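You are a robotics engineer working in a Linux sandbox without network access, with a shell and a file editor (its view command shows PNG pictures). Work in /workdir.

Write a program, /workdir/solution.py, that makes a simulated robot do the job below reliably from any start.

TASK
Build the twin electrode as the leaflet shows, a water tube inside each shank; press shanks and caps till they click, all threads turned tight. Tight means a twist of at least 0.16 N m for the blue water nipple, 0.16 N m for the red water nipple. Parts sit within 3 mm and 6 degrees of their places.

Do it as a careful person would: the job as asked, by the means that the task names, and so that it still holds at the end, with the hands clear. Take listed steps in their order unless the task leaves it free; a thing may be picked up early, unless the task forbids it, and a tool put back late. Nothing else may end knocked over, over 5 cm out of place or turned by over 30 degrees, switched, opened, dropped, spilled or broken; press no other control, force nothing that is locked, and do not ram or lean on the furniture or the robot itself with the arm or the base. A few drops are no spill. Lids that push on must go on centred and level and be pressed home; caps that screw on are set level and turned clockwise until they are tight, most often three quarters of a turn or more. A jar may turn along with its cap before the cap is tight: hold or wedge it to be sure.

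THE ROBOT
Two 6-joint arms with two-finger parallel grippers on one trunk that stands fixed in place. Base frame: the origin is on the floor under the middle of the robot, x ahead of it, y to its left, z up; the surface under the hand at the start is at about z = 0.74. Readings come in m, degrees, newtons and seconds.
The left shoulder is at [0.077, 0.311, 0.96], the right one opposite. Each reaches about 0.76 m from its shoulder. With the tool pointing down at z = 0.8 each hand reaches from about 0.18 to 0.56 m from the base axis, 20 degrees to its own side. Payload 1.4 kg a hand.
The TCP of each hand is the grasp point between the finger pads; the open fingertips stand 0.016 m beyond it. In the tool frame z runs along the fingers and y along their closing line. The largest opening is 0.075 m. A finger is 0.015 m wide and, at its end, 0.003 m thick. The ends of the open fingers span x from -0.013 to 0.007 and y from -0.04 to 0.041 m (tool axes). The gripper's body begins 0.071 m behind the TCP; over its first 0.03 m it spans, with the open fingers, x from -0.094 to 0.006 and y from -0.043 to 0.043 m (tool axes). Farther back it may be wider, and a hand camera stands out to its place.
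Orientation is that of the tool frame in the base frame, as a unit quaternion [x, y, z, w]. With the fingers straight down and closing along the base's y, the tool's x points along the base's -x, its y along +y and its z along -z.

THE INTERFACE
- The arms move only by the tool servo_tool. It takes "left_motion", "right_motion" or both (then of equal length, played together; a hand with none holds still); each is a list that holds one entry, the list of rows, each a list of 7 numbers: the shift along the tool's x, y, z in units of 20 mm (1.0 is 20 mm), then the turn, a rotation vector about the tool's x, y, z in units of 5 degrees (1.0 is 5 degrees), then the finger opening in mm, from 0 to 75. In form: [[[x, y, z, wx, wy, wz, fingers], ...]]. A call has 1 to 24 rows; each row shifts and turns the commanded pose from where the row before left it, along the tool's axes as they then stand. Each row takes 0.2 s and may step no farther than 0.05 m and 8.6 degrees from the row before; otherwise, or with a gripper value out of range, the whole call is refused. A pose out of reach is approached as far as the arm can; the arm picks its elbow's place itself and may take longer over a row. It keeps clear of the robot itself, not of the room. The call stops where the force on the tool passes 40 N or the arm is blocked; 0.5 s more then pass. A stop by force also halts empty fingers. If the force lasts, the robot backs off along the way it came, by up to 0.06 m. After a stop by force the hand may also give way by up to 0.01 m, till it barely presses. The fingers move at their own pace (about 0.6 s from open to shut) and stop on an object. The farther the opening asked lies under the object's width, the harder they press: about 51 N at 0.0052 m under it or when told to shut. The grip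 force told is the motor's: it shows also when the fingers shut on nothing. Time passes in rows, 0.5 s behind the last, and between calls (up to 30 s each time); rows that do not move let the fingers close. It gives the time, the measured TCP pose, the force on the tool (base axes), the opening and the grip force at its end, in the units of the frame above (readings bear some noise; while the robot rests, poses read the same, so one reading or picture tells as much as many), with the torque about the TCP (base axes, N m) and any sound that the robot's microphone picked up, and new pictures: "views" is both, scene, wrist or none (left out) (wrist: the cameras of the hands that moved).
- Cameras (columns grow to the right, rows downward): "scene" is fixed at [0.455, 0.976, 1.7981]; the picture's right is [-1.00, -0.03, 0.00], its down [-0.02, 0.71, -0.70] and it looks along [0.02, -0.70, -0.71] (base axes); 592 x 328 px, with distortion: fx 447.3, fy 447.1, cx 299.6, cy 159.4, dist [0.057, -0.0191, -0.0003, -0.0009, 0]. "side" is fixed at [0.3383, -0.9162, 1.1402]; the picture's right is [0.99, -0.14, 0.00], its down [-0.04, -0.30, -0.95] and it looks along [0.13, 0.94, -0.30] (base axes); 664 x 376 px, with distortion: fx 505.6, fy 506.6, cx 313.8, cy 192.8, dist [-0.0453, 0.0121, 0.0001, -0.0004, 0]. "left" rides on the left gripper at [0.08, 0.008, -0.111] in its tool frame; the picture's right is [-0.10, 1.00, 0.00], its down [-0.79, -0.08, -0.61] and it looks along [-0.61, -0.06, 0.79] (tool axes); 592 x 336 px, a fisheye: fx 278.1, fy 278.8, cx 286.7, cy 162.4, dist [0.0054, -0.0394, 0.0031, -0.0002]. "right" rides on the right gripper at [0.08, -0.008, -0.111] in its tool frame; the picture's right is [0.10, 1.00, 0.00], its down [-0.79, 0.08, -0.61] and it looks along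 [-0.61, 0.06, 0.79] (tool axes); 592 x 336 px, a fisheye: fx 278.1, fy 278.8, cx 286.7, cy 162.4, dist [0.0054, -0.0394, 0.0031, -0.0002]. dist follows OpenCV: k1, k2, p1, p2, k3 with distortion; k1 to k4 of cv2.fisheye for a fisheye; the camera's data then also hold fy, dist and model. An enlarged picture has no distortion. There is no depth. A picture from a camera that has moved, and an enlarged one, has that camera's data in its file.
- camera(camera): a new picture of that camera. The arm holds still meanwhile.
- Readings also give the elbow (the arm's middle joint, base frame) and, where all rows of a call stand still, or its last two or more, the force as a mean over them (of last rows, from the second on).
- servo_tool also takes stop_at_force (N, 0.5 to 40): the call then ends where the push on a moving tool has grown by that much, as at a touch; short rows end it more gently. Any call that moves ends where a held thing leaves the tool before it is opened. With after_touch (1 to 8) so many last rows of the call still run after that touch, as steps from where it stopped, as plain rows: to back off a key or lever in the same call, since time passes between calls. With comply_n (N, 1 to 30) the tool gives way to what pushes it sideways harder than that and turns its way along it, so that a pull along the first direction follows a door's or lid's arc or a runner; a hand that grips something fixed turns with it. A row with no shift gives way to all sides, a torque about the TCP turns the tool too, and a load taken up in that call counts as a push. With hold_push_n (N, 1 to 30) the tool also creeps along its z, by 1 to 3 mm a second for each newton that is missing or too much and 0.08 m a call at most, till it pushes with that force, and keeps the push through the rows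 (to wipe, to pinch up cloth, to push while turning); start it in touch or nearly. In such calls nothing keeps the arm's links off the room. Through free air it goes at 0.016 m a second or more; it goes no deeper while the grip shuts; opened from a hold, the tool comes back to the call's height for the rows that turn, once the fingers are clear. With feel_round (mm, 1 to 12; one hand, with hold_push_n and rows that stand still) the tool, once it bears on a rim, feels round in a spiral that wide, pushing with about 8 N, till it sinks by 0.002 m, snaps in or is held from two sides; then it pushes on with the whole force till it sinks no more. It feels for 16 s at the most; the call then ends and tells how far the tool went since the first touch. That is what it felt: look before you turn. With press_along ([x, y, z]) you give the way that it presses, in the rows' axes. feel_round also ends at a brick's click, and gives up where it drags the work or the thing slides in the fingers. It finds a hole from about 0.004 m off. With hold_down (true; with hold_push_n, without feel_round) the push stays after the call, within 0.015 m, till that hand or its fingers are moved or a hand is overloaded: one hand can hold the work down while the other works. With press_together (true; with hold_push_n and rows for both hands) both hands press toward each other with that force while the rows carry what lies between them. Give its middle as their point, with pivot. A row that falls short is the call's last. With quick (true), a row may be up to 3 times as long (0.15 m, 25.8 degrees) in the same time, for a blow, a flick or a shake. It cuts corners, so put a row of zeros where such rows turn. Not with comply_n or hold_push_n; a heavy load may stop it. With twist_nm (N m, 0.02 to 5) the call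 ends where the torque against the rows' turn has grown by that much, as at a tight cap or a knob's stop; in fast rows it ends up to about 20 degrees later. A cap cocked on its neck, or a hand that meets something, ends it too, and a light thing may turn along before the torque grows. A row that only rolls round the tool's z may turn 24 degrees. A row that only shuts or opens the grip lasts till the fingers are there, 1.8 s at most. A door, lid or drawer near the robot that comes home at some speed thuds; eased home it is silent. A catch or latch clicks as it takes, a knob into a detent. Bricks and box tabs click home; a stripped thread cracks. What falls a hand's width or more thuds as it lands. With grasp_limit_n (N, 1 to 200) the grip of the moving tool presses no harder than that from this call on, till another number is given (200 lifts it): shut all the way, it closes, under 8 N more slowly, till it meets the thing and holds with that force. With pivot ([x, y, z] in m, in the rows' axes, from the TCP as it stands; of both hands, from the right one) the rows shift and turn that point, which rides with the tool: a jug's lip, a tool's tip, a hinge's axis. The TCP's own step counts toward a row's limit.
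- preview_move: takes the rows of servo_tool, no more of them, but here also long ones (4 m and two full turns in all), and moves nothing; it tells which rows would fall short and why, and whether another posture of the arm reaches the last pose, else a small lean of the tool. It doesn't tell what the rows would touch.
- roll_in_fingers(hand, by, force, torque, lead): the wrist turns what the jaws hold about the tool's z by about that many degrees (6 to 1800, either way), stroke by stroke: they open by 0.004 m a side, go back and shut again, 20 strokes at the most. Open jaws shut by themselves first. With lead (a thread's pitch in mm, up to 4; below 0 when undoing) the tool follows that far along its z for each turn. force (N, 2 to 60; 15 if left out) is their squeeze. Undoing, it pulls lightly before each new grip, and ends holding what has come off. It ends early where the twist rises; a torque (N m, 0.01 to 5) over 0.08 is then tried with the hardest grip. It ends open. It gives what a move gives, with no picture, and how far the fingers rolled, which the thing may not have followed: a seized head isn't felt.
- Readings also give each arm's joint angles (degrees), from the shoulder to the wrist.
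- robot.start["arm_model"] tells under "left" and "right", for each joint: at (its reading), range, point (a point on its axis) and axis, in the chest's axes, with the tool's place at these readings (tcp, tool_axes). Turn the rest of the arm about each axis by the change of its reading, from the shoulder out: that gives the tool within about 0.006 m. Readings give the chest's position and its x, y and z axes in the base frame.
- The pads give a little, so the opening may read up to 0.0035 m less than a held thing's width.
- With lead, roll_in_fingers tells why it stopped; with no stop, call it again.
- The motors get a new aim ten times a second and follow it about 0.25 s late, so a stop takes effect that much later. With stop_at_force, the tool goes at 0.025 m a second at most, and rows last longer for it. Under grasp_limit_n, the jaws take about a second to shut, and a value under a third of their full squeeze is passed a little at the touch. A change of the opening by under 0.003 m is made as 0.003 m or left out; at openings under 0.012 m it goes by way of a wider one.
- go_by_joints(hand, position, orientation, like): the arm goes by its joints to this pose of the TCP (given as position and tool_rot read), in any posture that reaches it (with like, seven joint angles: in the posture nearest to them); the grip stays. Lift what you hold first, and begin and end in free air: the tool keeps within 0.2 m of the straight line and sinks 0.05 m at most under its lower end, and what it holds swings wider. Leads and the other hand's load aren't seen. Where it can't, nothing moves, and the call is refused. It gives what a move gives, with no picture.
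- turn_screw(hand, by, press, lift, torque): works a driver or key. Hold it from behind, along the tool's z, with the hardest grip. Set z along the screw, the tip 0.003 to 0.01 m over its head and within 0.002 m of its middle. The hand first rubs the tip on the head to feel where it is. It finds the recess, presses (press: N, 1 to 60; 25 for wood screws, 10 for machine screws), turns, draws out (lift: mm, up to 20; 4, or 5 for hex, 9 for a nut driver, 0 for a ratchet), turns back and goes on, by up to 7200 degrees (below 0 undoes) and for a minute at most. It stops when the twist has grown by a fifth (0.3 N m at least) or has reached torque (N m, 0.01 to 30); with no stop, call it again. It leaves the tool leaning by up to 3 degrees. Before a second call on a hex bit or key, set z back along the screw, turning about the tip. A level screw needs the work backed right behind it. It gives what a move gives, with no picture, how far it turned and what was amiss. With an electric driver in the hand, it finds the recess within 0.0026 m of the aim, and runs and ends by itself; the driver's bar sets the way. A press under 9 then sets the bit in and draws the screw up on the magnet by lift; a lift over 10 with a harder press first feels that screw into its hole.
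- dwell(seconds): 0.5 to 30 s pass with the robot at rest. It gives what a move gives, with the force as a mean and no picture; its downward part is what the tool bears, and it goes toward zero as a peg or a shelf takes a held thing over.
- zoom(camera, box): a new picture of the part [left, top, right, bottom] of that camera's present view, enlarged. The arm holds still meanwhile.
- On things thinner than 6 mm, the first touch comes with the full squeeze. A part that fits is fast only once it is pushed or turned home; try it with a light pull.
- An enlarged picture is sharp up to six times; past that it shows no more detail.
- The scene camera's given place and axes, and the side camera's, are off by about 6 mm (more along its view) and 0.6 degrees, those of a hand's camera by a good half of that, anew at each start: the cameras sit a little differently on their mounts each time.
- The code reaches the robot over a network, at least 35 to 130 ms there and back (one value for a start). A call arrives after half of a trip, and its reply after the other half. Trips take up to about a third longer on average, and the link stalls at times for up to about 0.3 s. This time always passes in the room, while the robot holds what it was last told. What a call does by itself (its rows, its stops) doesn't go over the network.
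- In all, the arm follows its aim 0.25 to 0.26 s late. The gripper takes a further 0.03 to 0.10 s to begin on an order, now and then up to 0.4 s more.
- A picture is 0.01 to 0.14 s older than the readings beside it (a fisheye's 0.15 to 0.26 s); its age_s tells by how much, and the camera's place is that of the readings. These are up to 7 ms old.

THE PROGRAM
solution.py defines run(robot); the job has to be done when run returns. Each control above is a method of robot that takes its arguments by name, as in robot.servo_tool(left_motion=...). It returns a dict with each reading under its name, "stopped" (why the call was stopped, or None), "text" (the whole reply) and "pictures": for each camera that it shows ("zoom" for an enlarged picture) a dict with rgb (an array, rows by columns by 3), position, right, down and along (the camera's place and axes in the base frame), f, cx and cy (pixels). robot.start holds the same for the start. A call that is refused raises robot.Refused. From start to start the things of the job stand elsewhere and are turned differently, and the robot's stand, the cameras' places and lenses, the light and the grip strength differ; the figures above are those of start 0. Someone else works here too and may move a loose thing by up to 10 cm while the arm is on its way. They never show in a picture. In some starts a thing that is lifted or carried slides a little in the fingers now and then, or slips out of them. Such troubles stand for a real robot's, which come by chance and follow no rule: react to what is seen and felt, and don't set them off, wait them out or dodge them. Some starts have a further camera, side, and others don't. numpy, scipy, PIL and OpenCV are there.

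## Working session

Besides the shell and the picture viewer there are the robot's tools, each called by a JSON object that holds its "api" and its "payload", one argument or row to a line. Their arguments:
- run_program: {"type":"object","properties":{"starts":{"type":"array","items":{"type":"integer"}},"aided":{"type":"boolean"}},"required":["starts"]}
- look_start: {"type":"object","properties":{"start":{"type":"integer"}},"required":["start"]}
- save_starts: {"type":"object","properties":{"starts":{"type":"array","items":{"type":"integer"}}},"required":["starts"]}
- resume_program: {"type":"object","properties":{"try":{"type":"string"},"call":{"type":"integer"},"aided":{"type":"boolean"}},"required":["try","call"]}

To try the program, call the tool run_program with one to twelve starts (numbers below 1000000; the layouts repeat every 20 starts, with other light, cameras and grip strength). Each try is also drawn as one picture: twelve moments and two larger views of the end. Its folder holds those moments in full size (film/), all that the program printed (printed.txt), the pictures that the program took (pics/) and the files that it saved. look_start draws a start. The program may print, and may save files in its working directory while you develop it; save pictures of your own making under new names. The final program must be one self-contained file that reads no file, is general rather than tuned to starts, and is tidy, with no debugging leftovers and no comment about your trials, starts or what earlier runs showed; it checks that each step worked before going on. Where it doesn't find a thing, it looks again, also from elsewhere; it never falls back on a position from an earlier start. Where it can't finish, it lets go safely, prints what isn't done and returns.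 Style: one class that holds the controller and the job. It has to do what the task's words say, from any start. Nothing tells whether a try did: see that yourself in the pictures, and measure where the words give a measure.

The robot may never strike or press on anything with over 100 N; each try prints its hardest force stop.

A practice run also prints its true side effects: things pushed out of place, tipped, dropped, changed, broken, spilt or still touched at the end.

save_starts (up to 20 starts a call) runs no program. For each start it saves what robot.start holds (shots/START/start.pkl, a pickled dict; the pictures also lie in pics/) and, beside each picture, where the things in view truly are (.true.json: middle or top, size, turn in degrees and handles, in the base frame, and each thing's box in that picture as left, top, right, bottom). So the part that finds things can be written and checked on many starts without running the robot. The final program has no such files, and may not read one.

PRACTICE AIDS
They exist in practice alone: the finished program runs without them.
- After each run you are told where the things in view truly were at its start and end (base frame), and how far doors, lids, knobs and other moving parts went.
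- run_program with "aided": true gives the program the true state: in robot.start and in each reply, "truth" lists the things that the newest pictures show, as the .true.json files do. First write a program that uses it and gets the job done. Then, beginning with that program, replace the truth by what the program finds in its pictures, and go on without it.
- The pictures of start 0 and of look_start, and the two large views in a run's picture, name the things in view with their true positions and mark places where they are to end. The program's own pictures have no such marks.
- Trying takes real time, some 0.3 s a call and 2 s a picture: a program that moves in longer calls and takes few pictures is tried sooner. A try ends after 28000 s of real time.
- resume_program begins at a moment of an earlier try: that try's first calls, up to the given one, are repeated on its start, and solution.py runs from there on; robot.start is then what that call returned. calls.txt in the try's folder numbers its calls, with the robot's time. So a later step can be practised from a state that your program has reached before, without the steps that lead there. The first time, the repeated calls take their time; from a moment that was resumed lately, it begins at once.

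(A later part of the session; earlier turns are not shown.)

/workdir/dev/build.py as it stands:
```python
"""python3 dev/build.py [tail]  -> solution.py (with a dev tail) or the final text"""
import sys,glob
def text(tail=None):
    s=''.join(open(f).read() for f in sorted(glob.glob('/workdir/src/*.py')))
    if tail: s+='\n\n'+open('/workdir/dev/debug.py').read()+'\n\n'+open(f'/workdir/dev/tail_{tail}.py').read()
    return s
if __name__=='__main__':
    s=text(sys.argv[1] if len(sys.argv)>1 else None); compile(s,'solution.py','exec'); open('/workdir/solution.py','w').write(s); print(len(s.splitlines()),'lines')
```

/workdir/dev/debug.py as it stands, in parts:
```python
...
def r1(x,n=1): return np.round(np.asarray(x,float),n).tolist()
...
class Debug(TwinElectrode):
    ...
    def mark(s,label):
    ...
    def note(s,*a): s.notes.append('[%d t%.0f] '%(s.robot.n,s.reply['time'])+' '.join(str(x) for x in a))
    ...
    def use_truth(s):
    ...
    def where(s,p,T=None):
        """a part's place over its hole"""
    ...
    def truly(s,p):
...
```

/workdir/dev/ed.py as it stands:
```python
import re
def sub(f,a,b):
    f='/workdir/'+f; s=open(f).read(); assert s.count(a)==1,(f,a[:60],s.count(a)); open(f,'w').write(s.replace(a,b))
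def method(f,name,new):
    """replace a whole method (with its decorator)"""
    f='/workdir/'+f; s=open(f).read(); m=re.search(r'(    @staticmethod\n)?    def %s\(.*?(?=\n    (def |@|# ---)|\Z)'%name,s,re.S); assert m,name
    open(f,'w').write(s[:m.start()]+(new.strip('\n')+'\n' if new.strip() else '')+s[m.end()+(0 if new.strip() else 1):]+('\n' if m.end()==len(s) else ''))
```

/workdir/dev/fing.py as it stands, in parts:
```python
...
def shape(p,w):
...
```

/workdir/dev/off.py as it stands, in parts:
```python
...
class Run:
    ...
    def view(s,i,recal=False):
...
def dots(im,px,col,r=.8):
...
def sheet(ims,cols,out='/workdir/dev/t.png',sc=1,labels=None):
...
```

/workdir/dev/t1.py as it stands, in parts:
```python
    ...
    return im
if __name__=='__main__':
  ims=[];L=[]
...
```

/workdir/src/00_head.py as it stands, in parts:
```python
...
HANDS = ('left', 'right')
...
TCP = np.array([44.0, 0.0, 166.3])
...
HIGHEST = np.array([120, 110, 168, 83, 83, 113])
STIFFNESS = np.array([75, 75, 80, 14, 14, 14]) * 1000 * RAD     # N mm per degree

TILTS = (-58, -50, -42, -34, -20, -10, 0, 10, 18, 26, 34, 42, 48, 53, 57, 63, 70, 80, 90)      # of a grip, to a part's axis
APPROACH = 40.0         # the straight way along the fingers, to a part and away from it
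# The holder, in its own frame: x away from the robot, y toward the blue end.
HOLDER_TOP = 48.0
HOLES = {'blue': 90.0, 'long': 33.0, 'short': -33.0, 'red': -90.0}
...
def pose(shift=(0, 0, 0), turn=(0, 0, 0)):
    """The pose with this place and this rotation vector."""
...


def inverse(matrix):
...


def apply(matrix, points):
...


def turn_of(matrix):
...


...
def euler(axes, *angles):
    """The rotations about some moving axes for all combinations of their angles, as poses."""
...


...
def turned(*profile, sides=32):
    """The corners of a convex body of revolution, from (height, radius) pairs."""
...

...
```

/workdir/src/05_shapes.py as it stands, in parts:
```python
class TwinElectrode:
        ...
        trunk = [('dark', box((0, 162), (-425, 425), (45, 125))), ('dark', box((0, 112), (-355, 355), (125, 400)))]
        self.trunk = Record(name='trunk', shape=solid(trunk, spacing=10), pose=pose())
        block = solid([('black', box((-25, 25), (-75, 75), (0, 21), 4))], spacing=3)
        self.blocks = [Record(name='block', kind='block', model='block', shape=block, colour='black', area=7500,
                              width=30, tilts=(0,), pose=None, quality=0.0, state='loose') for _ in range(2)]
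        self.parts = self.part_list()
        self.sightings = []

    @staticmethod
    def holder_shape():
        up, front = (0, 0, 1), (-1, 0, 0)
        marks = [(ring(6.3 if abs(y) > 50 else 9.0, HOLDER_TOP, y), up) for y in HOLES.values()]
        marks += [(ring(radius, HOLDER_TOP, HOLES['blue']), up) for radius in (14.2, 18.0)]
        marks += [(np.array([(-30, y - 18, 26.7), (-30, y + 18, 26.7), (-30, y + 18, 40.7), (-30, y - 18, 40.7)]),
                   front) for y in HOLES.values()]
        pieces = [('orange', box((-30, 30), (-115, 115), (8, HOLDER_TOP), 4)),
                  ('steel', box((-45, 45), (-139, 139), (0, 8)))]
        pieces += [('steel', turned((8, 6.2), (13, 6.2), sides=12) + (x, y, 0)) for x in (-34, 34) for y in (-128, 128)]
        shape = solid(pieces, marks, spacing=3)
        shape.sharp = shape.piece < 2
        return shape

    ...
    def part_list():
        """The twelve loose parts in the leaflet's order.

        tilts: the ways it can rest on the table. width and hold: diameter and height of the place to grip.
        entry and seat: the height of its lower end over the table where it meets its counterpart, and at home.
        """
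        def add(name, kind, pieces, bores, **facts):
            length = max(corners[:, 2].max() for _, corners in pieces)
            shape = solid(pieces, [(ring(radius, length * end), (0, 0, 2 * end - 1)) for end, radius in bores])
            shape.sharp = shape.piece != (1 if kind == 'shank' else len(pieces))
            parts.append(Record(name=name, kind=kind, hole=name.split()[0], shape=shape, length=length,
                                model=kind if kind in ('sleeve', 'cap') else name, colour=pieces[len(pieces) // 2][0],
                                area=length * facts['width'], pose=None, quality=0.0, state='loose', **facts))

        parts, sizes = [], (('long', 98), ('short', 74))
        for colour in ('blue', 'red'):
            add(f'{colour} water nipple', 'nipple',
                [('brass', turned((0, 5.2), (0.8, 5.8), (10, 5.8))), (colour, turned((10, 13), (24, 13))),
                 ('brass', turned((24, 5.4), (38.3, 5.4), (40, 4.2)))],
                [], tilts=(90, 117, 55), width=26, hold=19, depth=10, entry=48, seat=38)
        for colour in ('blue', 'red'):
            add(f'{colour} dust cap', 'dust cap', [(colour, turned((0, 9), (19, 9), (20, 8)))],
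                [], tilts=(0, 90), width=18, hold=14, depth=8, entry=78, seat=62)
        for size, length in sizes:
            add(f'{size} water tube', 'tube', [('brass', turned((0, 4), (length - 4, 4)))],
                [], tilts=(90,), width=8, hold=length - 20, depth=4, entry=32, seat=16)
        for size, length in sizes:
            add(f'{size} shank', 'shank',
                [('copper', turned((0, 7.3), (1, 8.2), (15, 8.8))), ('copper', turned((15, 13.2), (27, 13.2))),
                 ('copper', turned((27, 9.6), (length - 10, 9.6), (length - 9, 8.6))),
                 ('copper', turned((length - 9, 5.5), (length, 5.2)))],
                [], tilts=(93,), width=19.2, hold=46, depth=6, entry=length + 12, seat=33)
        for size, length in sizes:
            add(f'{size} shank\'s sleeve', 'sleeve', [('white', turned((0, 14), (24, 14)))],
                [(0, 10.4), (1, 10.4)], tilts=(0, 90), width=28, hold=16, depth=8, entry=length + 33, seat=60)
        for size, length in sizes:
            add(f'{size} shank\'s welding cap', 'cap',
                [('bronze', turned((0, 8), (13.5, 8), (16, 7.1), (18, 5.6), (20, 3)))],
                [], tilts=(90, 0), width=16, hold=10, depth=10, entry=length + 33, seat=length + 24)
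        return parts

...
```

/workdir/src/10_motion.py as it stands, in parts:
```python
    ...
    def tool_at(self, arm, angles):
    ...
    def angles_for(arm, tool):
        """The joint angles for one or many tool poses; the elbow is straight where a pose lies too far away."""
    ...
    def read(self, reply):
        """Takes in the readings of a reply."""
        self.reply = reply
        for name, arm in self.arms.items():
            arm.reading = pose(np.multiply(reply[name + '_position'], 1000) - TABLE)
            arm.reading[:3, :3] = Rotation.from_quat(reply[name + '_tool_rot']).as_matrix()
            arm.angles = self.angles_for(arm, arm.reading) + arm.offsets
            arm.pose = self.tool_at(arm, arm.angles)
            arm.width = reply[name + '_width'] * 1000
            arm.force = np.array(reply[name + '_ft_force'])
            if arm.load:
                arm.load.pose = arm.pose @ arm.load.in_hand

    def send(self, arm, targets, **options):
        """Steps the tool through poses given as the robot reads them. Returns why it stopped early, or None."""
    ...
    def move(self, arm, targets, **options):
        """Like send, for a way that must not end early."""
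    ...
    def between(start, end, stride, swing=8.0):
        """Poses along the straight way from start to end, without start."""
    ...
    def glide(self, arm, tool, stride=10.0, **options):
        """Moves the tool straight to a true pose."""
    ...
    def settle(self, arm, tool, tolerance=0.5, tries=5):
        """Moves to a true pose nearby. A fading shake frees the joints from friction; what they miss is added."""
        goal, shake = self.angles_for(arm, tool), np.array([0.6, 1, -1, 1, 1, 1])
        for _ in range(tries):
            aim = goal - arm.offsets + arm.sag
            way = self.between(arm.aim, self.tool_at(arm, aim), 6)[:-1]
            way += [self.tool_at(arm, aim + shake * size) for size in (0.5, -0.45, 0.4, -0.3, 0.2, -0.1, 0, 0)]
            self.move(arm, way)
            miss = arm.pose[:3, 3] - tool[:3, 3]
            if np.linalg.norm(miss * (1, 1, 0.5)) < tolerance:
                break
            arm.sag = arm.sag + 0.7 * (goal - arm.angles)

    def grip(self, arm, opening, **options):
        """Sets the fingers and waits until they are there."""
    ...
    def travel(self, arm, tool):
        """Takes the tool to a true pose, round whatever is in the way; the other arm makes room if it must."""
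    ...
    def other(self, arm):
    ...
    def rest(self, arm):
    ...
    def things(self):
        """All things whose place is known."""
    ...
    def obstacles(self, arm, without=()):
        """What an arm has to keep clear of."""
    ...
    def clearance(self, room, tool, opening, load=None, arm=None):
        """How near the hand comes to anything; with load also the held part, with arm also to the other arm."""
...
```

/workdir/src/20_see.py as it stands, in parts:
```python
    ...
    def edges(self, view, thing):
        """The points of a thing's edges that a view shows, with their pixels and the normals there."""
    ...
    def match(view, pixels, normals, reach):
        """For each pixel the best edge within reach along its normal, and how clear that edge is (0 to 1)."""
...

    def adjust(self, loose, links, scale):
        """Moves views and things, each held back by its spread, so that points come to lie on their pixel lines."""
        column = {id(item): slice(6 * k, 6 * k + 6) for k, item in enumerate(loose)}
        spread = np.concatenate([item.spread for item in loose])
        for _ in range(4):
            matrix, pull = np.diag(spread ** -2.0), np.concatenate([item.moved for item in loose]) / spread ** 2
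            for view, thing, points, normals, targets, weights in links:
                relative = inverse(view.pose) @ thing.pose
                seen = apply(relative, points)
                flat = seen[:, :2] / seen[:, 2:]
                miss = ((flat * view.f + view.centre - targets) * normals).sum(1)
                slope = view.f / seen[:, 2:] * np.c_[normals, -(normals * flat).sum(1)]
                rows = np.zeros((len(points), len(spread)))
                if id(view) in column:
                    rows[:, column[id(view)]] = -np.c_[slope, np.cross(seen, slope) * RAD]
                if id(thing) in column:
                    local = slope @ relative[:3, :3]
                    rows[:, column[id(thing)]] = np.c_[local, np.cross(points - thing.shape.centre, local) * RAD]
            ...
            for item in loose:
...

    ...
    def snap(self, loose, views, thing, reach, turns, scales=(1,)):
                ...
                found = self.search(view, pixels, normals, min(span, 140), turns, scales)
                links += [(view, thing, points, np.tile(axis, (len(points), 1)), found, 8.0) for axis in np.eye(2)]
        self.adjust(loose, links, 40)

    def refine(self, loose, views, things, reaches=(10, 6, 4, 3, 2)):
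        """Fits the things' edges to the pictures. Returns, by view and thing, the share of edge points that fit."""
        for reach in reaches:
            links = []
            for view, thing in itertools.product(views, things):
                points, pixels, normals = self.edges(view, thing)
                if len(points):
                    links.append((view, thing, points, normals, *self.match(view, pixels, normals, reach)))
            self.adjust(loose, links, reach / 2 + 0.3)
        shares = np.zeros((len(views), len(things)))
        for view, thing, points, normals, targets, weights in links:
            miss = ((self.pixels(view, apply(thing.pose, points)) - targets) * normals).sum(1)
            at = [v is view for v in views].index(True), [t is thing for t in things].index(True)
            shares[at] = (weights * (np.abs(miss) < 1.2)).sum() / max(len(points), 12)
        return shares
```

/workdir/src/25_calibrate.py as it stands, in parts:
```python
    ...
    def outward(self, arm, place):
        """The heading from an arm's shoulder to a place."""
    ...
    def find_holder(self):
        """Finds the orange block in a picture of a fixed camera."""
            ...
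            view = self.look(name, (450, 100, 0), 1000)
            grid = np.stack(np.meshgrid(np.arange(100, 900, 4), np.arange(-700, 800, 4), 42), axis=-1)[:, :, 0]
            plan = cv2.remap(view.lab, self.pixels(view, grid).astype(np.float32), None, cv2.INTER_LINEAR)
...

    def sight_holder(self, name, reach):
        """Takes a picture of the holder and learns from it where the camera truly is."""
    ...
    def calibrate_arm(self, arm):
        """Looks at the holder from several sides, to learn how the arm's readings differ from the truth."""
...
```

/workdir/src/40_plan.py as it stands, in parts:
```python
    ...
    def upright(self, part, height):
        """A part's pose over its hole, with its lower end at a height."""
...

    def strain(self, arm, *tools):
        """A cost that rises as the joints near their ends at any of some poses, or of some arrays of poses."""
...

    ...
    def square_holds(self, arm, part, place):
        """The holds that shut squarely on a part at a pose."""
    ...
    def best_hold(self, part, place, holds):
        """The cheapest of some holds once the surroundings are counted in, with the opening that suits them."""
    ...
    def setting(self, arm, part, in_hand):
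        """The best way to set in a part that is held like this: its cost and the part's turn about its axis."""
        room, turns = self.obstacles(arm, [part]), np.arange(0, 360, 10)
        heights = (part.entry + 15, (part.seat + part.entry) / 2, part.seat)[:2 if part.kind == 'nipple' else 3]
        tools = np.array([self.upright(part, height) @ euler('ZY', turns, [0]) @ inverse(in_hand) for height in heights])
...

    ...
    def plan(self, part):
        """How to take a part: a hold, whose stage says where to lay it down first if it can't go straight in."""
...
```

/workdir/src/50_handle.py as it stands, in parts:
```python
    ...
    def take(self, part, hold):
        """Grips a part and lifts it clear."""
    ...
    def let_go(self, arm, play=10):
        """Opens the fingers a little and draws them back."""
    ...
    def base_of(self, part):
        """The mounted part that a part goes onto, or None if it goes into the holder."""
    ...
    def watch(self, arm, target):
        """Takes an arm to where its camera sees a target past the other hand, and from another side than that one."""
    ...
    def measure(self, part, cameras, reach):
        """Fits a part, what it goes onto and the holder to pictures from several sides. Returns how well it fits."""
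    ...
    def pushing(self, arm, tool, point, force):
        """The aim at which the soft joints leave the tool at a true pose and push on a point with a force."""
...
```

```bash
cd /workdir && cat > dev/pv.py <<'E'
"""python3 dev/pv.py RUN calls... : pictures with the fitted outlines (cyan: guess, magenta: fit)"""
from off import *
def pic(r,i,size=None):
    d=r.d; v=r.view(i); m=v.meta; im=v.rgb[:,:,::-1].copy(); d.holder.pose=m['holder']
    for p in d.parts: p.state,p.pose=m['parts'][p.name]
    for b,T in zip(d.blocks,m['blocks']): b.pose=T
    if 'fit' in m:
        by={t.name:t for t in [d.holder]+d.parts}; ts=[by[k] for k in m['fit'][1] if k in by]
        for t in ts[-2:]:
            if t.pose is not None and t is not d.holder and not os.environ.get('NOGUESS'): dots(im,d.edges(v,t)[1],(255,255,0),.6)
        v.pose=m['fit'][0]
        for t in ts: t.pose=m['fit'][1][t.name]
        for t in ts: dots(im,d.edges(v,t)[1],(255,0,255),1.1)
    return cv2.resize(im,None,fx=size/im.shape[1],fy=size/im.shape[1],interpolation=cv2.INTER_AREA) if size else im
if __name__=='__main__':
    r=Run(sys.argv[1]); ns=[m['n'] for m in r.metas]; I=[]
    for a in sys.argv[2:]:
        if a.startswith('-'): I+=range(len(ns)+int(a),len(ns))
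        elif ':' in a: lo,hi=map(int,a.split(':')); I+=[i for i,n in enumerate(ns) if lo<=n<=hi]
        else: I.append(ns.index(int(a)))
    cols=min(len(I),4 if len(I)!=6 else 3) if len(I)<13 else 6; size=int(os.environ.get('SIZE',min(500,1440//cols)))
    sheet([pic(r,i,size) for i in I],cols,labels=['%d %s'%(ns[i],r.metas[i]['camera']) for i in I])
E
export OMP_NUM_THREADS=1 OPENBLAS_NUM_THREADS=1; cat runs/011_start0/notes.txt | head -5; python3 dev/pv.py 011_start0 -1
```

```text
[43 t58] MARK calibrated
[43 t58] plan left 63 44
[46 t63] Traceback (most recent call last):
  File "solution.py", line 1265, in run
    try: d.main()
```

View /workdir/dev/t.png

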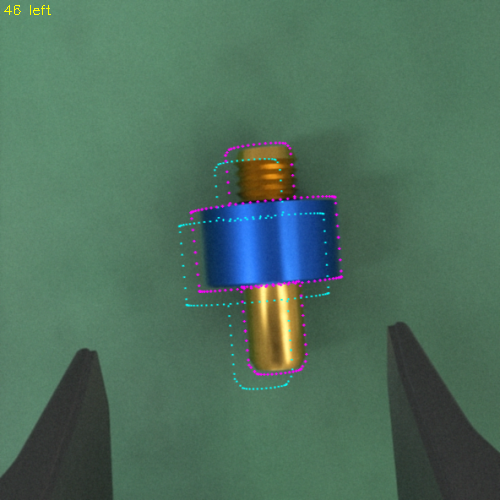

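```bash
cd /workdir && python3 -c "
import cv2,glob
f=sorted(glob.glob('runs/011_start0/pics/*zoom.png'))[-1]; im=cv2.imread(f)[150:460,200:430]
cv2.imwrite('dev/t.png',cv2.resize(cv2.convertScaleAbs(im,alpha=1.5),None,fx=2.2,fy=2.2,interpolation=cv2.INTER_CUBIC))"
```

```text
(no output)
```

View /workdir/dev/t.png

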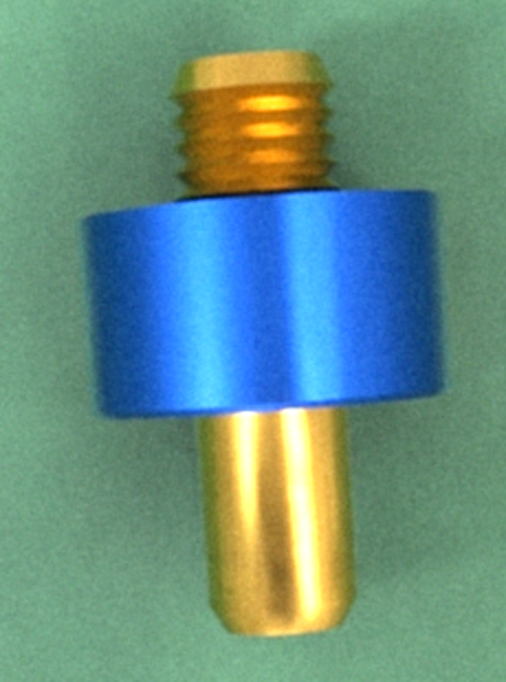

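```bash
cd /workdir && python3 - <<'E'
import sys; sys.path.insert(0,'/workdir/dev')
from ed import *
sub('src/05_shapes.py',"""[('brass', turned((0, 5.2), (0.8, 5.8), (10, 5.8))), (colour, turned((10, 13), (24, 13))),
                 ('brass', turned((24, 5.4), (38.3, 5.4), (40, 4.2)))],""","""[('brass', turned((0, 4.9), (2.2, 5.6), (10, 5.6))), (colour, turned((10, 12.6), (24, 12.6))),
                 ('brass', turned((24, 5.2), (38.3, 5.2), (40, 4.1)))],""")
method('src/20_see.py','refine','''
    def refine(self, loose, views, things, reaches=(10, 6, 4, 3, 2)):
        """Fits the things' edges to the pictures. Returns, by view and thing, the share of edge points that fit."""
        shares = np.zeros((len(views), len(things)))
        for reach in reaches:
            links = []
            for at in np.ndindex(shares.shape):
                view, thing = views[at[0]], things[at[1]]
                points, pixels, normals = self.edges(view, thing)
                if len(points):
                    slop = 0.3 * view.f / np.linalg.norm(apply(thing.pose, points.mean(0)) - view.pose[:3, 3])
                    targets, weights = self.match(view, pixels, normals, reach + slop)
                    links.append((view, thing, points, normals, targets, weights, (reach + slop) / 2 + 0.3))
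                    fits = np.abs(((targets - pixels) * normals).sum(1)) < 0.8 + slop
                    shares[at] = weights[fits].sum() / max(len(points), 12)
            self.adjust(loose, links)
        return shares
''')
sub('src/20_see.py','def adjust(self, loose, links, scale):','def adjust(self, loose, links):')
sub('src/20_see.py','for view, thing, points, normals, targets, weights in links:\n                relative','for view, thing, points, normals, targets, weights, scale in links:\n                relative')
sub('src/20_see.py',"""links += [(view, thing, points, np.tile(axis, (len(points), 1)), found, 8.0) for axis in np.eye(2)]
        self.adjust(loose, links, 40)""","""links += [(view, thing, points, np.tile(axis, (len(points), 1)), found, 8, 40) for axis in np.eye(2)]
        self.adjust(loose, links)""")
E
cat > dev/tail_x.py <<'E'
SAVED=('011_start0',43)
class Test(Debug):
    def main(s):
        for p,q in zip(s.parts,s.part_list()): p.shape=q.shape
        p=s.parts[0]; h=s.plan(p); a=h.arm; s.note('plan',a.name,h.tilt,h.opening); T=p.pose
        s.take(p,h); s.note('taken',r1(p.guess[:3,3]),r1(p.moved),'width',a.width,'in hand',r1(p.in_hand[:3,3]),r1(p.in_hand[:3,2],2))
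        turn=s.setting(a,p,p.in_hand)[1]; goal=lambda z:s.upright(p,z)@pose(turn=(0,0,turn))@inverse(p.in_hand)
        s.travel(a,goal(p.entry+18)); s.grip(a,0)
        cams=[a.name]+s.watch(s.other(a),p.pose[:3,3]-(0,0,10)); s.mark('hover')
        def meas(reach):
            w=s.where(p); sh=s.measure(p,cams,reach); p.in_hand=inverse(a.pose)@p.pose; s.note('was',w,'is',s.where(p),r1(sh,2),s.truly(p),'F',r1(a.force))
        meas(7)
        for z in (8,3.5):
            s.settle(a,goal(p.entry+z)); meas(2)
        s.settle(a,goal(p.entry+3)); s.mark('low')
        s.glide(a,goal(p.entry-7),1.5); s.grip(a,0); meas(2); s.mark('in')
E
python3 dev/build.py x
```

```text
1286 lines
```

{"api": "resume_program", "payload": {
  "try": "011_start0",
  "call": 43,
  "aided": true
}}

```text
start 0: the program ran to its end; ended at 112 s after 32 calls; force stops 0; side effects: twin in is still touched; picture: runs/012_start0/film.png
truly, at the start (base frame, m): long water tube middle [0.417, 0.211, 0.791], turned -100.0 degrees; spatter sleeve middle [0.367, 0.345, 0.752], turned -39.0 degrees; short water tube middle [0.601, -0.274, 0.779], turned -83.0 degrees; spatter sleeve middle [0.44, -0.18, 0.752], turned -46.0 degrees; long shank middle [0.651, 0.148, 0.752], turned 164.0 degrees; welding cap middle [0.633, 0.402, 0.748], turned 121.0 degrees; blue water nipple middle [0.567, 0.334, 0.753], turned -104.0 degrees; blue dust cap middle [0.498, 0.275, 0.75], turned -81.0 degrees; short shank middle [0.517, -0.164, 0.752], turned 148.0 degrees; welding cap middle [0.556, -0.353, 0.748], turned -149.0 degrees; red water nipple middle [0.669, -0.158, 0.753], turned -173.0 degrees; red dust cap middle [0.346, -0.24, 0.75], turned -51.0 degrees; long shank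 block middle [0.417, 0.211, 0.75], turned -100.0 degrees
truly, at the end (base frame, m): long water tube middle [0.417, 0.211, 0.791], turned -100.0 degrees; spatter sleeve middle [0.367, 0.345, 0.752], turned -39.0 degrees; short water tube middle [0.601, -0.274, 0.779], turned -83.0 degrees; spatter sleeve middle [0.44, -0.18, 0.752], turned -46.0 degrees; long shank middle [0.651, 0.148, 0.752], turned 164.0 degrees; welding cap middle [0.633, 0.402, 0.748], turned 121.0 degrees; blue water nipple middle [0.525, 0.09, 0.808], turned 110.0 degrees; blue dust cap middle [0.498, 0.275, 0.75], turned -81.0 degrees; short shank middle [0.517, -0.164, 0.752], turned 148.0 degrees; welding cap middle [0.556, -0.353, 0.748], turned -149.0 degrees; red water nipple middle [0.669, -0.158, 0.753], turned -173.0 degrees; red dust cap middle [0.346, -0.24, 0.75], turned -51.0 degrees; long shank block middle [0.417, 0.211, 0.75], turned -100.0 degrees; leaflet middle [0.844, 0.047, 0.873], turned -87.0 degrees; short shank block middle [0.601, -0.274, 0.75], turned -83.0 degrees
real 50 s, cpu 4 s, sim 112 s, calls 75, pics 9
```

```bash
cd /workdir && export OMP_NUM_THREADS=1 OPENBLAS_NUM_THREADS=1; cat runs/012_start0/notes.txt; tail -2 runs/012_start0/calls.txt; python3 dev/pv.py 012_start0 -8
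```

```text
[43 t58] plan left 63 44
[52 t76] taken [563.7, 351.8, 13.0] [0.7, 2.6, -2.3, -0.5, -0.3, -0.0] width 24.0 in hand [14.7, -0.0, 24.4] [-0.89, 0.0, -0.46]
[57 t89] MARK hover
[59 t89] was [-0.3, 0.3, 66.1] lean [0.1, -0.5] is [2.8, -3.8, 64.1] lean [-0.2, -1.1] [[0.94, 0.88], [1.0, 0.98]] true[59] [-1.9, -4.3, 68.0] lean [-0.3, 0.9] F [-0.2, -0.2, 0.1]
[66 t101] was [0.9, -0.5, 57.0] lean [-0.3, -0.0] is [1.7, 1.0, 56.7] lean [-0.3, -0.0] [[0.9, 0.93], [1.0, 0.97]] true[66] [-3.0, 1.0, 61.0] lean [-0.0, -0.0] F [1.5, -0.7, -1.0]
[70 t106] was [0.2, 0.3, 52.0] lean [-0.1, 0.1] is [0.1, 0.2, 51.9] lean [0.0, 0.0] [[0.87, 0.91], [0.99, 0.96]] true[70] [-5.0, 0.0, 56.0] lean [-0.0, -0.0] F [-1.4, 0.9, 1.5]
[71 t108] MARK low
[75 t112] was [0.2, 0.3, 43.9] lean [0.2, -0.0] is [0.2, -0.1, 44.1] lean [0.0, 0.2] [[0.86, 0.91], [0.96, 0.96]] true[75] [-5.0, 0.0, 48.0] lean [-0.0, -0.0] F [-2.0, 0.3, 2.5]
[75 t112] MARK in
74 111.6 s zoom
75 111.7 s zoom
```

View /workdir/dev/t.png

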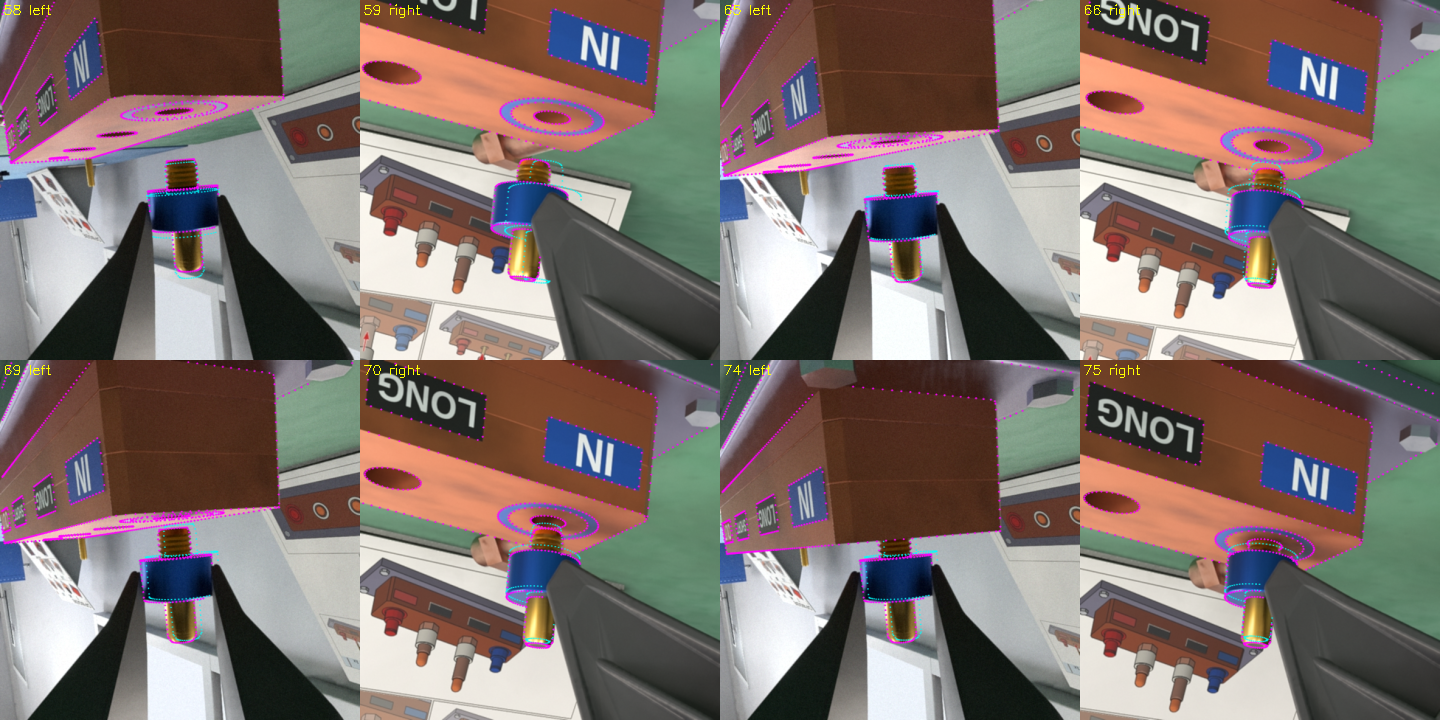

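```bash
cd /workdir && export OMP_NUM_THREADS=1 OPENBLAS_NUM_THREADS=1; cd dev; python3 - <<'E'
from pv import *
r=Run('011_start0'); ims=[]
for i,m in enumerate(r.metas):
    if m['camera'] in HANDS and 'fit' in m and m['n']<44:
        v=r.view(i,True); d=r.d; e=v.pose[:3,3]; dip=np.degrees(np.arctan2(np.hypot(*(e-d.holder.pose[:3,3])[:2]),e[2]))
        if dip>55:
            c=d.pixels(v,apply(d.holder.pose,(-45,100 if m['camera']=='left' else -100,4))).astype(int); im=v.rgb[:,:,::-1].copy(); k=4
            x0,y0=np.clip(c-(75,50),0,440); im=cv2.resize(im[y0:y0+100,x0:x0+150],None,fx=k,fy=k,interpolation=cv2.INTER_CUBIC); im=cv2.convertScaleAbs(im,alpha=1.5)
            dots(im,(d.edges(v,d.holder)[1]-(x0,y0)+.5)*k-.5,(255,0,255),1.2); ims.append(im[::-1,::-1])
sheet(ims[:4],2)
E
```

```text
(no output)
```

View /workdir/dev/t.png

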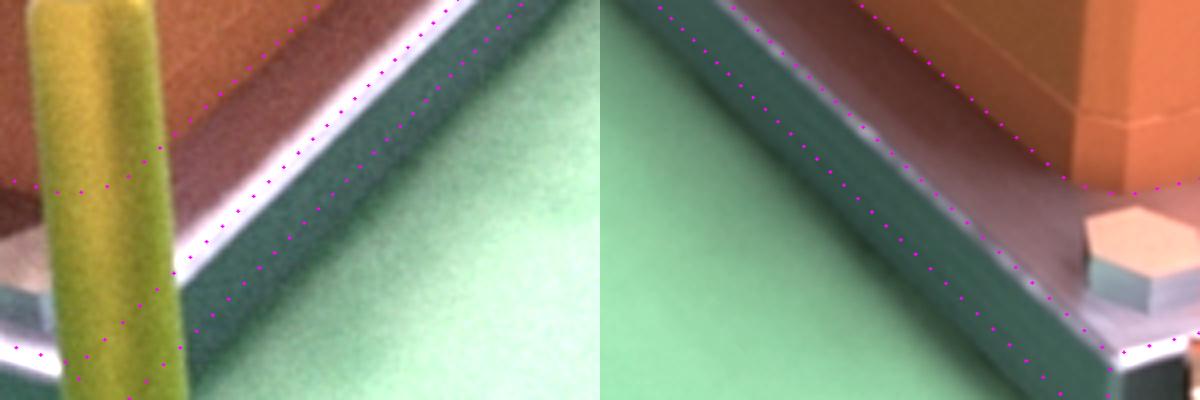

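```bash
cd /workdir
python3 - <<'E'
import sys; sys.path.insert(0,'/workdir/dev')
from ed import *
sub('src/00_head.py','HOLDER_TOP = 48.0','HOLDER_TOP = 52.0')
s=open('/workdir/src/05_shapes.py').read()
s=s.replace('26.7','30.7').replace('40.7','44.7').replace('(8, HOLDER_TOP)','(12, HOLDER_TOP)').replace('(-139, 139), (0, 8)','(-139, 139), (0, 12)').replace('turned((8, 6.2), (13, 6.2), sides=12)','turned((12, 6.2), (17, 6.2), sides=12)')
s=s.replace('entry=48, seat=38','gates=(52,), seat=42').replace('entry=78, seat=62','gates=(82,), seat=66').replace('entry=32, seat=16','gates=(36,), seat=20')
s=s.replace('entry=length + 12, seat=33','gates=(length + 16, 52), seat=37').replace('entry=length + 33, seat=60','gates=(length + 37,), seat=64').replace('entry=length + 33, seat=length + 24','gates=(length + 37,), seat=length + 28')
s=s.replace("entry and seat: the height of its lower end over the table where it meets its counterpart, and at home.","gates and seat: the heights of its lower end where it has to pass into or over something, and at home.")
open('/workdir/src/05_shapes.py','w').write(s)
sub('src/40_plan.py',"heights = (part.entry + 15, (part.seat + part.entry) / 2, part.seat)[:2 if part.kind == 'nipple' else 3]","heights = np.linspace(self.hover(part), part.seat + 5 * (part.kind == 'nipple'), 3)")
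sub('src/40_plan.py','''    def strain(''','''    @staticmethod
    def hover(part):
        """The height from which a part is lowered into its place."""
        return max(part.gates[0], HOLDER_TOP) + 16

    def strain(''')
sub('src/25_calibrate.py','np.arange(-700, 800, 4), 42)','np.arange(-700, 800, 4), 46)')
sub('src/10_motion.py',"            arm.force = np.array(reply[name + '_ft_force'])\n","            arm.force, arm.moment = (np.array(reply[name + key]) for key in ('_ft_force', '_moment'))\n")
E
cat >> src/50_handle.py <<'E'

    def off_centre(self, part, gate):
        """How far a part's axis misses, at a height, the middle of what it has to pass there."""
        base = self.base_of(part)
        middle = apply(base.pose, (0, 0, base.length)) if gate > HOLDER_TOP else self.upright(part, gate)[:3, 3]
        foot, axis = part.pose[:3, 3], part.pose[:3, 2]
        return (foot + axis * (gate - foot[2]) / axis[2] - middle) * (1, 1, 0)

    def set_in(self, arm, part):
        """Lowers the held part into its place, watched by both hands' cameras."""
        cost, turn = self.setting(arm, part, part.in_hand)
        if cost == math.inf:
            raise RuntimeError(f'the {part.name} can not be set in as it is held')

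        def tool_for(height, gate):
            offset = part.pose[:3, 3] - self.off_centre(part, gate) - part.pose[:3, 2] * (part.pose[2, 3] - gate)
            return pose((*offset[:2], height)) @ pose(turn=turn_of(self.holder.pose) + (0, 0, turn)) @ inverse(part.in_hand)

        def measure(reach):
            shares = self.measure(part, cameras, reach)
            if shares[:, 1].max() < 0.45:
                raise RuntimeError(f'the {part.name} is not made out in the hand')
            part.in_hand = inverse(arm.pose) @ part.pose

        self.travel(arm, self.upright(part, self.hover(part)) @ pose(turn=(0, 0, turn)) @ inverse(part.in_hand))
        self.grip(arm, 0)
        cameras = [arm.name] + self.watch(self.other(arm), self.upright(part, part.gates[0] + 8)[:3, 3])
        measure(8)
        for gate in part.gates:
            for attempt in range(6):
                for _ in range(4):
                    self.settle(arm, tool_for(gate + 4, gate))
                    measure(2)
                    if np.linalg.norm(self.off_centre(part, gate)) < 0.6:
                        break
                self.lower(arm, tool_for(gate - 8, gate))
                measure(3)
                if part.pose[2, 3] < gate - 2.2:
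                    break
            else:
                raise RuntimeError(f'the {part.name} does not go in')
        self.lower(arm, tool_for(part.seat - 4, part.gates[-1]), stop_at_force=8)
        measure(3)
        return cameras

    def lower(self, arm, tool, **options):
        """Moves slowly to a true pose that may be blocked, shaking a little so that nothing sticks."""
        start, end = self.angles_for(arm, arm.aim), self.angles_for(arm, tool) - arm.offsets + arm.sag
        way = self.between(arm.aim, self.tool_at(arm, end), 2.0)
        way = [self.tool_at(arm, self.angles_for(arm, step) + SHAKE * 0.35 * (-1) ** k) for k, step in enumerate(way)]
        self.send(arm, way + [self.tool_at(arm, end)] * 2, **options)

    def regrip(self, part):
        """Takes a part that stands in its place with the fingers as upright as the reach allows."""
        holds = [hold for arm in self.arms.values() for hold in self.square_holds(arm, part, part.pose)]
        for hold in holds:
            hold.cost += ((hold.tilt - 10) / 12) ** 2
        hold = self.best_hold(part, part.pose, holds)
        hold.arm.opening = hold.opening
        self.travel(hold.arm, hold.tool @ pose((0, 0, -APPROACH)))
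        self.settle(hold.arm, hold.tool @ pose((0, 0, -14)), 1.2, 3)
        self.glide(hold.arm, hold.tool, 4)
        self.close_on(hold.arm, part, 200)
        return hold.arm

    def press(self, arm, part, force):
        """Pushes the held part straight down with a force and eases off again. Returns whether it clicked."""
        tool, point = arm.pose, apply(part.pose, (0, 0, part.hold))
        way = [self.pushing(arm, tool, point, (0, 0, -push)) for push in np.linspace(0, force, 14)]
        self.send(arm, way + [way[-1]] * 2)
        self.note('pressed', r1(arm.force), r1(arm.pose[:3, 3] - tool[:3, 3]), r1(turn_of(inverse(tool) @ arm.pose)))
        clicked = 'click' in self.reply['text']
        self.send(arm, way[::-2] + [way[0]] * 2)
        return clicked

    def stroke_for(self, part):
        """The arm, the fingers' tilt and the longest run of headings with which a nipple can be turned."""
        best, headings = Record(merit=0), np.arange(180, -180, -6)
        for arm, tilt in itertools.product(self.arms.values(), (10, 18, 26, 34, 42)):
            around = headings + self.outward(arm, part.pose[:3, 3])
            grips = pose((0, 0, part.hold)) @ euler('ZY', around, [180 - tilt]) @ pose((0, 0, -part.depth))
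            tools, room = pose((*part.pose[:2, 3], part.seat)) @ grips, self.obstacles(arm, [part])
            free = [slack > 6 and self.clearance(room, pose((0, 0, 4)) @ tool, part.width + 10) > 4
                    for slack, tool in zip(self.slack(arm, tools), tools)]
            for usable, run in itertools.groupby(range(len(free)), free.__getitem__):
                run = list(run)[:25]
                if usable and len(run) * (70 - tilt) > best.merit:
                    best = Record(merit=len(run) * (70 - tilt), arm=arm, grips=grips[run], tilt=tilt)
        return best
E
python3 - <<'E'
import sys; sys.path.insert(0,'/workdir/dev')
from ed import *
sub('src/10_motion.py',"goal, shake = self.angles_for(arm, tool), np.array([0.6, 1, -1, 1, 1, 1])","goal = self.angles_for(arm, tool)")
sub('src/10_motion.py',"aim + shake * size","aim + SHAKE * size")
sub('src/00_head.py',"# N mm per degree\n","# N mm per degree\nSHAKE = np.array([0.6, 1, -1, 1, 1, 1])       # a way to shake the joints that moves the TCP little\n")
E
cat >> dev/debug.py <<'E'
class Verbose(Debug):
    def measure(s,p,cams,reach):
        w=s.where(p); sh=super().measure(p,cams,reach); b=s.base_of(p); a=s.arms.get(cams[0])
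        s.note(p.kind,'was',w[:w.index('lean')],'is',s.where(p),'base '+s.where(b) if b else '',r1(sh.T.ravel()*100,0),s.truly(p) if p.name in s.true and s.true[p.name].n>=s.robot.n-1 else '','F',r1(a.force,0) if a else ''); return sh
    def close_on(s,a,p,f):
        super().close_on(a,p,f); s.note('closed',p.name,'width',a.width,'in hand',r1(p.in_hand[:3,3]),r1(p.in_hand[:3,2],2))
    def last_look(s,a,p):
        r=super().last_look(a,p); s.note('last look',r,r1(p.moved)); return r
E
cat > dev/tail_x.py <<'E'
class Test(Verbose):
    def main(s):
        for a in s.arms.values(): s.rest(a)
        s.find_holder(); s.sight_holder('scene',10); s.use_truth()
        for a in s.arms.values(): s.calibrate_arm(a)
        s.truth_frame=s.holder.pose@pose((-525,0,0)); s.use_truth(); s.mark('calibrated')
        p=s.parts[0]; h=s.plan(p); a=h.arm; s.note('plan',a.name,h.tilt,h.opening)
        s.take(p,h); cams=s.set_in(a,p); s.let_go(a); s.measure(p,cams,3); s.mark('released')
        k=s.stroke_for(p); a=k.arm; s.note('stroke',a.name,k.tilt,len(k.grips))
        at=pose(p.pose[:3,3]); a.opening=p.width+10
        s.travel(a,at@k.grips[0]@pose((0,0,-APPROACH))); s.settle(a,at@k.grips[0]@pose((0,0,-14)),1.2,3); s.glide(a,at@k.grips[0],4)
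        for i in range(14):
            at=pose(p.pose[:3,3]); s.grip(a,0,grasp_limit_n=15); m0=a.moment[2]; w=a.width
            stop=s.send(a,[s.pushing(a,at@g,p.pose[:3,3],(0,0,-3)) for g in k.grips],twist_nm=0.25)
            s.note('stroke',i,'w',w,a.width,'M',m0,r1(a.moment,2),'F',r1(a.force),'heading',r1(turn_of(a.pose@inverse(at@k.grips[0]))))
            if stop: s.mark('stopped'); break
            s.glide(a,a.pose); s.grip(a,p.width+10); s.move(a,[s.pushing(a,at@g,p.pose[:3,3],(0,0,0)) for g in k.grips[::-1]])
            s.measure(p,[c for c in cams if c!=a.name],2); s.mark('stroke')
E
python3 dev/build.py x
```

```text
1391 lines
```

{"api": "run_program", "payload": {
  "starts": [0],
  "aided": true
}}

```text
start 0: the program ran to its end; ended at 342 s after 192 calls; force stops 0; side effects: twin in is still touched; picture: runs/013_start0/film.png
truly, at the start (base frame, m): long water tube middle [0.417, 0.211, 0.791], turned -100.0 degrees; spatter sleeve middle [0.367, 0.345, 0.752], turned -39.0 degrees; short water tube middle [0.601, -0.274, 0.779], turned -83.0 degrees; spatter sleeve middle [0.44, -0.18, 0.752], turned -46.0 degrees; long shank middle [0.651, 0.148, 0.752], turned 164.0 degrees; welding cap middle [0.633, 0.402, 0.748], turned 121.0 degrees; blue water nipple middle [0.567, 0.334, 0.753], turned -104.0 degrees; blue dust cap middle [0.498, 0.275, 0.75], turned -81.0 degrees; short shank middle [0.517, -0.164, 0.752], turned 148.0 degrees; welding cap middle [0.556, -0.353, 0.748], turned -149.0 degrees; red water nipple middle [0.669, -0.158, 0.753], turned -173.0 degrees; red dust cap middle [0.346, -0.24, 0.75], turned -51.0 degrees; long shank block middle [0.417, 0.211, 0.75], turned -100.0 degrees
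truly, at the end (base frame, m): long water tube middle [0.417, 0.211, 0.791], turned -100.0 degrees; spatter sleeve middle [0.367, 0.345, 0.752], turned -39.0 degrees; short water tube middle [0.601, -0.274, 0.779], turned -83.0 degrees; spatter sleeve middle [0.44, -0.18, 0.752], turned -46.0 degrees; long shank middle [0.651, 0.148, 0.752], turned 164.0 degrees; welding cap middle [0.633, 0.402, 0.748], turned 121.0 degrees; blue water nipple middle [0.525, 0.09, 0.802], turned 179.0 degrees; blue dust cap middle [0.498, 0.275, 0.75], turned -81.0 degrees; short shank middle [0.517, -0.164, 0.752], turned 148.0 degrees; welding cap middle [0.556, -0.353, 0.748], turned -149.0 degrees; red water nipple middle [0.669, -0.158, 0.753], turned -173.0 degrees; red dust cap middle [0.346, -0.24, 0.75], turned -51.0 degrees; long shank block middle [0.417, 0.211, 0.75], turned -100.0 degrees; leaflet middle [0.844, 0.047, 0.873], turned -87.0 degrees; short shank block middle [0.601, -0.274, 0.75], turned -83.0 degrees
real 258 s, cpu 16 s, sim 342 s, calls 192, pics 49
```

```bash
cd /workdir && grep -v "MARK stroke" runs/013_start0/notes.txt | sed 's/\.0,/,/g; s/\.0\]/]/g' | cut -c1-210
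```

```text
[43 t56] MARK calibrated
[43 t56] plan left 63 44
[46 t62] last look True [0.8, -0.7, -0.4, 0.8, -0.4, -0]
[49 t68] closed blue water nipple width 24.5 in hand [16.9, 0, 20.1] [-0.89, -0, -0.46]
[56 t81] nipple was [-1.1, 0.7, 67.1]  is [-1.5, 1.4, 66.1] lean [0.6, -0.7]  [100, 98, 93, 95] true[56] [-1.7, 1, 66] lean [-1, 0.1] F [0, 0, 1]
[61 t88] nipple was [-0.2, -0.1, 55.9]  is [-0.6, -0.6, 56] lean [-0.2, 0.2]  [92, 98, 92, 99] true[61] [-1, -1, 56] lean [0, 0] F [-0, -1, -1]
[68 t100] nipple was [-0.3, 0.1, 55.3]  is [-0.1, 0.4, 55.3] lean [0.1, -0]  [88, 98, 94, 97] true[68] [0, 0, 55] lean [0, 0] F [0, -1, -0]
[71 t102] nipple was [1.6, 0.3, 51.3]  is [1.3, -0.7, 51.4] lean [-0.7, 0]  [97, 98, 94, 98] true[71] [1.3, -0, 52] lean [-1, 0.1] F [-1, 0, 1]
[76 t110] nipple was [0.3, -0.3, 56.7]  is [0.3, -0.1, 56.5] lean [0, 0]  [91, 98, 93, 98] true[76] [0, -0, 57] lean [0, 0] F [1, 0, 0]
[79 t112] nipple was [2.9, -0.7, 51.4]  is [3.3, -0.6, 51.6] lean [-1.1, 0.4]  [93, 98, 93, 97] true[79] [3.3, -1, 52] lean [-1, 0.1] F [-0, 1, 1]
[84 t120] nipple was [-0.1, -0.2, 56.9]  is [-0.2, 0.6, 56.6] lean [-0.2, -0]  [89, 98, 94, 97] true[84] [0, -0, 57] lean [0, 0] F [0, -0, -1]
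[88 t125] nipple was [-0, 0.3, 56.4]  is [-0.2, -0.3, 56.5] lean [0, 0.2]  [89, 99, 93, 96] true[88] [0, -0, 57] lean [0, 0] F [-0, -0, -1]
[91 t127] nipple was [-0.3, 0.3, 48]  is [0.2, 0.2, 47.8] lean [0, -0]  [94, 97, 94, 98] true[91] [0, 0, 48] lean [0, 0] F [-1, -0, 1]
[92 t127]   < stopped in row 2 (left hand): the force on the tool changed by as much as was asked; the commanded pose now lies on the row's line, as far along as the tool got
[94 t129] nipple was [0.3, 0.6, 47.9]  is [0.2, 0.1, 47.8] lean [0.1, 0]  [92, 98, 93, 99] true[94] [0, 0, 48] lean [0, 0] F [-1, 1, -1]
[98 t132] nipple was [0.2, 0.1, 47.8]  is [0.1, -0.3, 48.1] lean [-0.2, 0.6]  [95, 98, 93, 96] true[98] [0, 0, 48] lean [0, 0] F [2, -1, -2]
[98 t132] MARK released
[98 t132] stroke left 10 25
[105 t153] stroke 0 w 25.0 25.0 M 0.05 [-0.06, -0.06, 0.03] F [-8.3, 3.3, 2.1] heading [-1.2, 0, -143.4]
[110 t162] nipple was [0.1, -0.3, 48.1]  is [-2.4, -1.8, 48.4] lean [12, 3.1]  [76, 47] true[110] [0, 0, 48] lean [0, 0] F [0, 0, -0]
[113 t170] stroke 1 w 24.8 24.8 M -0.01 [-0.01, 0.04, 0.03] F [2.8, -1.4, 2.3] heading [-0.6, -0.2, -143]
[118 t179] nipple was [-2.4, -1.8, 48.4]  is [-2.7, -4.1, 47.6] lean [14.5, 8.9]  [76, 46] true[118] [0, -0, 47] lean [0, 0] F [-0, 0, 1]
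[121 t187] stroke 2 w 24.8 24.8 M 0.01 [0, 0.05, 0.08] F [-5.4, 0.9, 3.2] heading [-0.4, 0.7, -143.1]
[126 t196] nipple was [-2.7, -4.1, 47.6]  is [-4.9, -3.1, 47.1] lean [17.5, 9.7]  [78, 63] true[126] [0, 0, 46] lean [0, 0] F [1, 1, -1]
[129 t204] stroke 3 w 25.3 25.3 M -0.07 [-0.03, 0.1, 0.08] F [4.7, -1, 5.5] heading [0.2, 0.4, -143.1]
[134 t212] nipple was [-4.9, -3.1, 47.1]  is [-6, -1.8, 46.1] lean [19.2, 8.5]  [78, 66] true[134] [0, 0, 46] lean [0, 0] F [1, 0, -0]
[137 t221] stroke 4 w 25.3 25.0 M -0.01 [-0.03, -0.03, 0.07] F [0.4, 0.2, 2.8] heading [-0.1, 0.1, -143.1]
[142 t229] nipple was [-6, -1.8, 46.1]  is [-5.9, -1.6, 44.9] lean [19.9, 8.1]  [78, 75] true[142] [-0, -0, 45] lean [0, 0] F [0, 0, 0]
[145 t238] stroke 5 w 24.8 24.8 M -0.06 [-0.08, 0.14, 0.07] F [3.5, -1, 4.4] heading [0.5, -0.1, -143.2]
[150 t247] nipple was [-5.9, -1.6, 44.9]  is [-5.2, -1.2, 43.7] lean [18.1, 7]  [78, 66] true[150] [-0, -0, 45] lean [0, 0] F [-0, 0, -0]
[153 t256] stroke 6 w 25.0 25.0 M -0.01 [0.06, 0.45, 0.05] F [9.8, -3.8, 3.4] heading [0.2, -0.2, -143]
[158 t265] nipple was [-5.2, -1.2, 43.7]  is [-4.3, -1.8, 43.2] lean [16.5, 10.1]  [78, 54] true[158] [0, 0, 44] lean [0, 0] F [0, 0, -0]
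[161 t273] stroke 7 w 25.3 25.0 M -0.05 [0.03, -0.06, 0.1] F [2, -1.1, 4.3] heading [0.2, -0.6, -143.4]
[166 t282] nipple was [-4.3, -1.8, 43.2]  is [-5.1, -2.2, 43.3] lean [19.3, 12.3]  [78, 65] true[166] [0, -0, 43] lean [0, 0] F [0, -1, 0]
[169 t291] stroke 8 w 25.0 24.8 M -0.02 [-0.09, 0.11, 0.08] F [4.3, -0.5, 4.3] heading [0.2, -0.5, -142.6]
[174 t300] nipple was [-5.1, -2.2, 43.3]  is [-5.2, -2.6, 42.5] lean [19.6, 13.3]  [79, 64] true[174] [0, -0, 43] lean [0, 0] F [0, -0, 0]
[177 t309] stroke 9 w 25.0 24.8 M 0.02 [-0.14, 0.07, 0.22] F [-3.8, 2.8, 2.8] heading [0.4, -0.3, -142.5]
[182 t318] nipple was [-5.2, -2.6, 42.5]  is [-5.1, -2.6, 41.8] lean [19.3, 14.3]  [79, 63] true[182] [0, 0, 42] lean [0, 0] F [-1, -0, -1]
[185 t327] stroke 10 w 25.3 25.3 M 0.0 [-0.03, 0.18, 0.2] F [6.9, -2.8, 6.1] heading [0.4, 1.3, -142.4]
[190 t335] nipple was [-5.1, -2.6, 41.8]  is [-5.1, -2.3, 41.3] lean [19.4, 13.9]  [78, 63] true[190] [0, 0, 42] lean [0, 0] F [0, -0, 1]
[192 t338]   < stopped in row 18 (left hand): the held thing left the tool; the commanded pose is now the measured one
[192 t342] stroke 11 w 24.8 8.5 M -0.05 [-0.03, 0.2, 0.02] F [-6.4, 3, 0.4] heading [-2.9, 5, -99]
[192 t342] MARK stopped
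```

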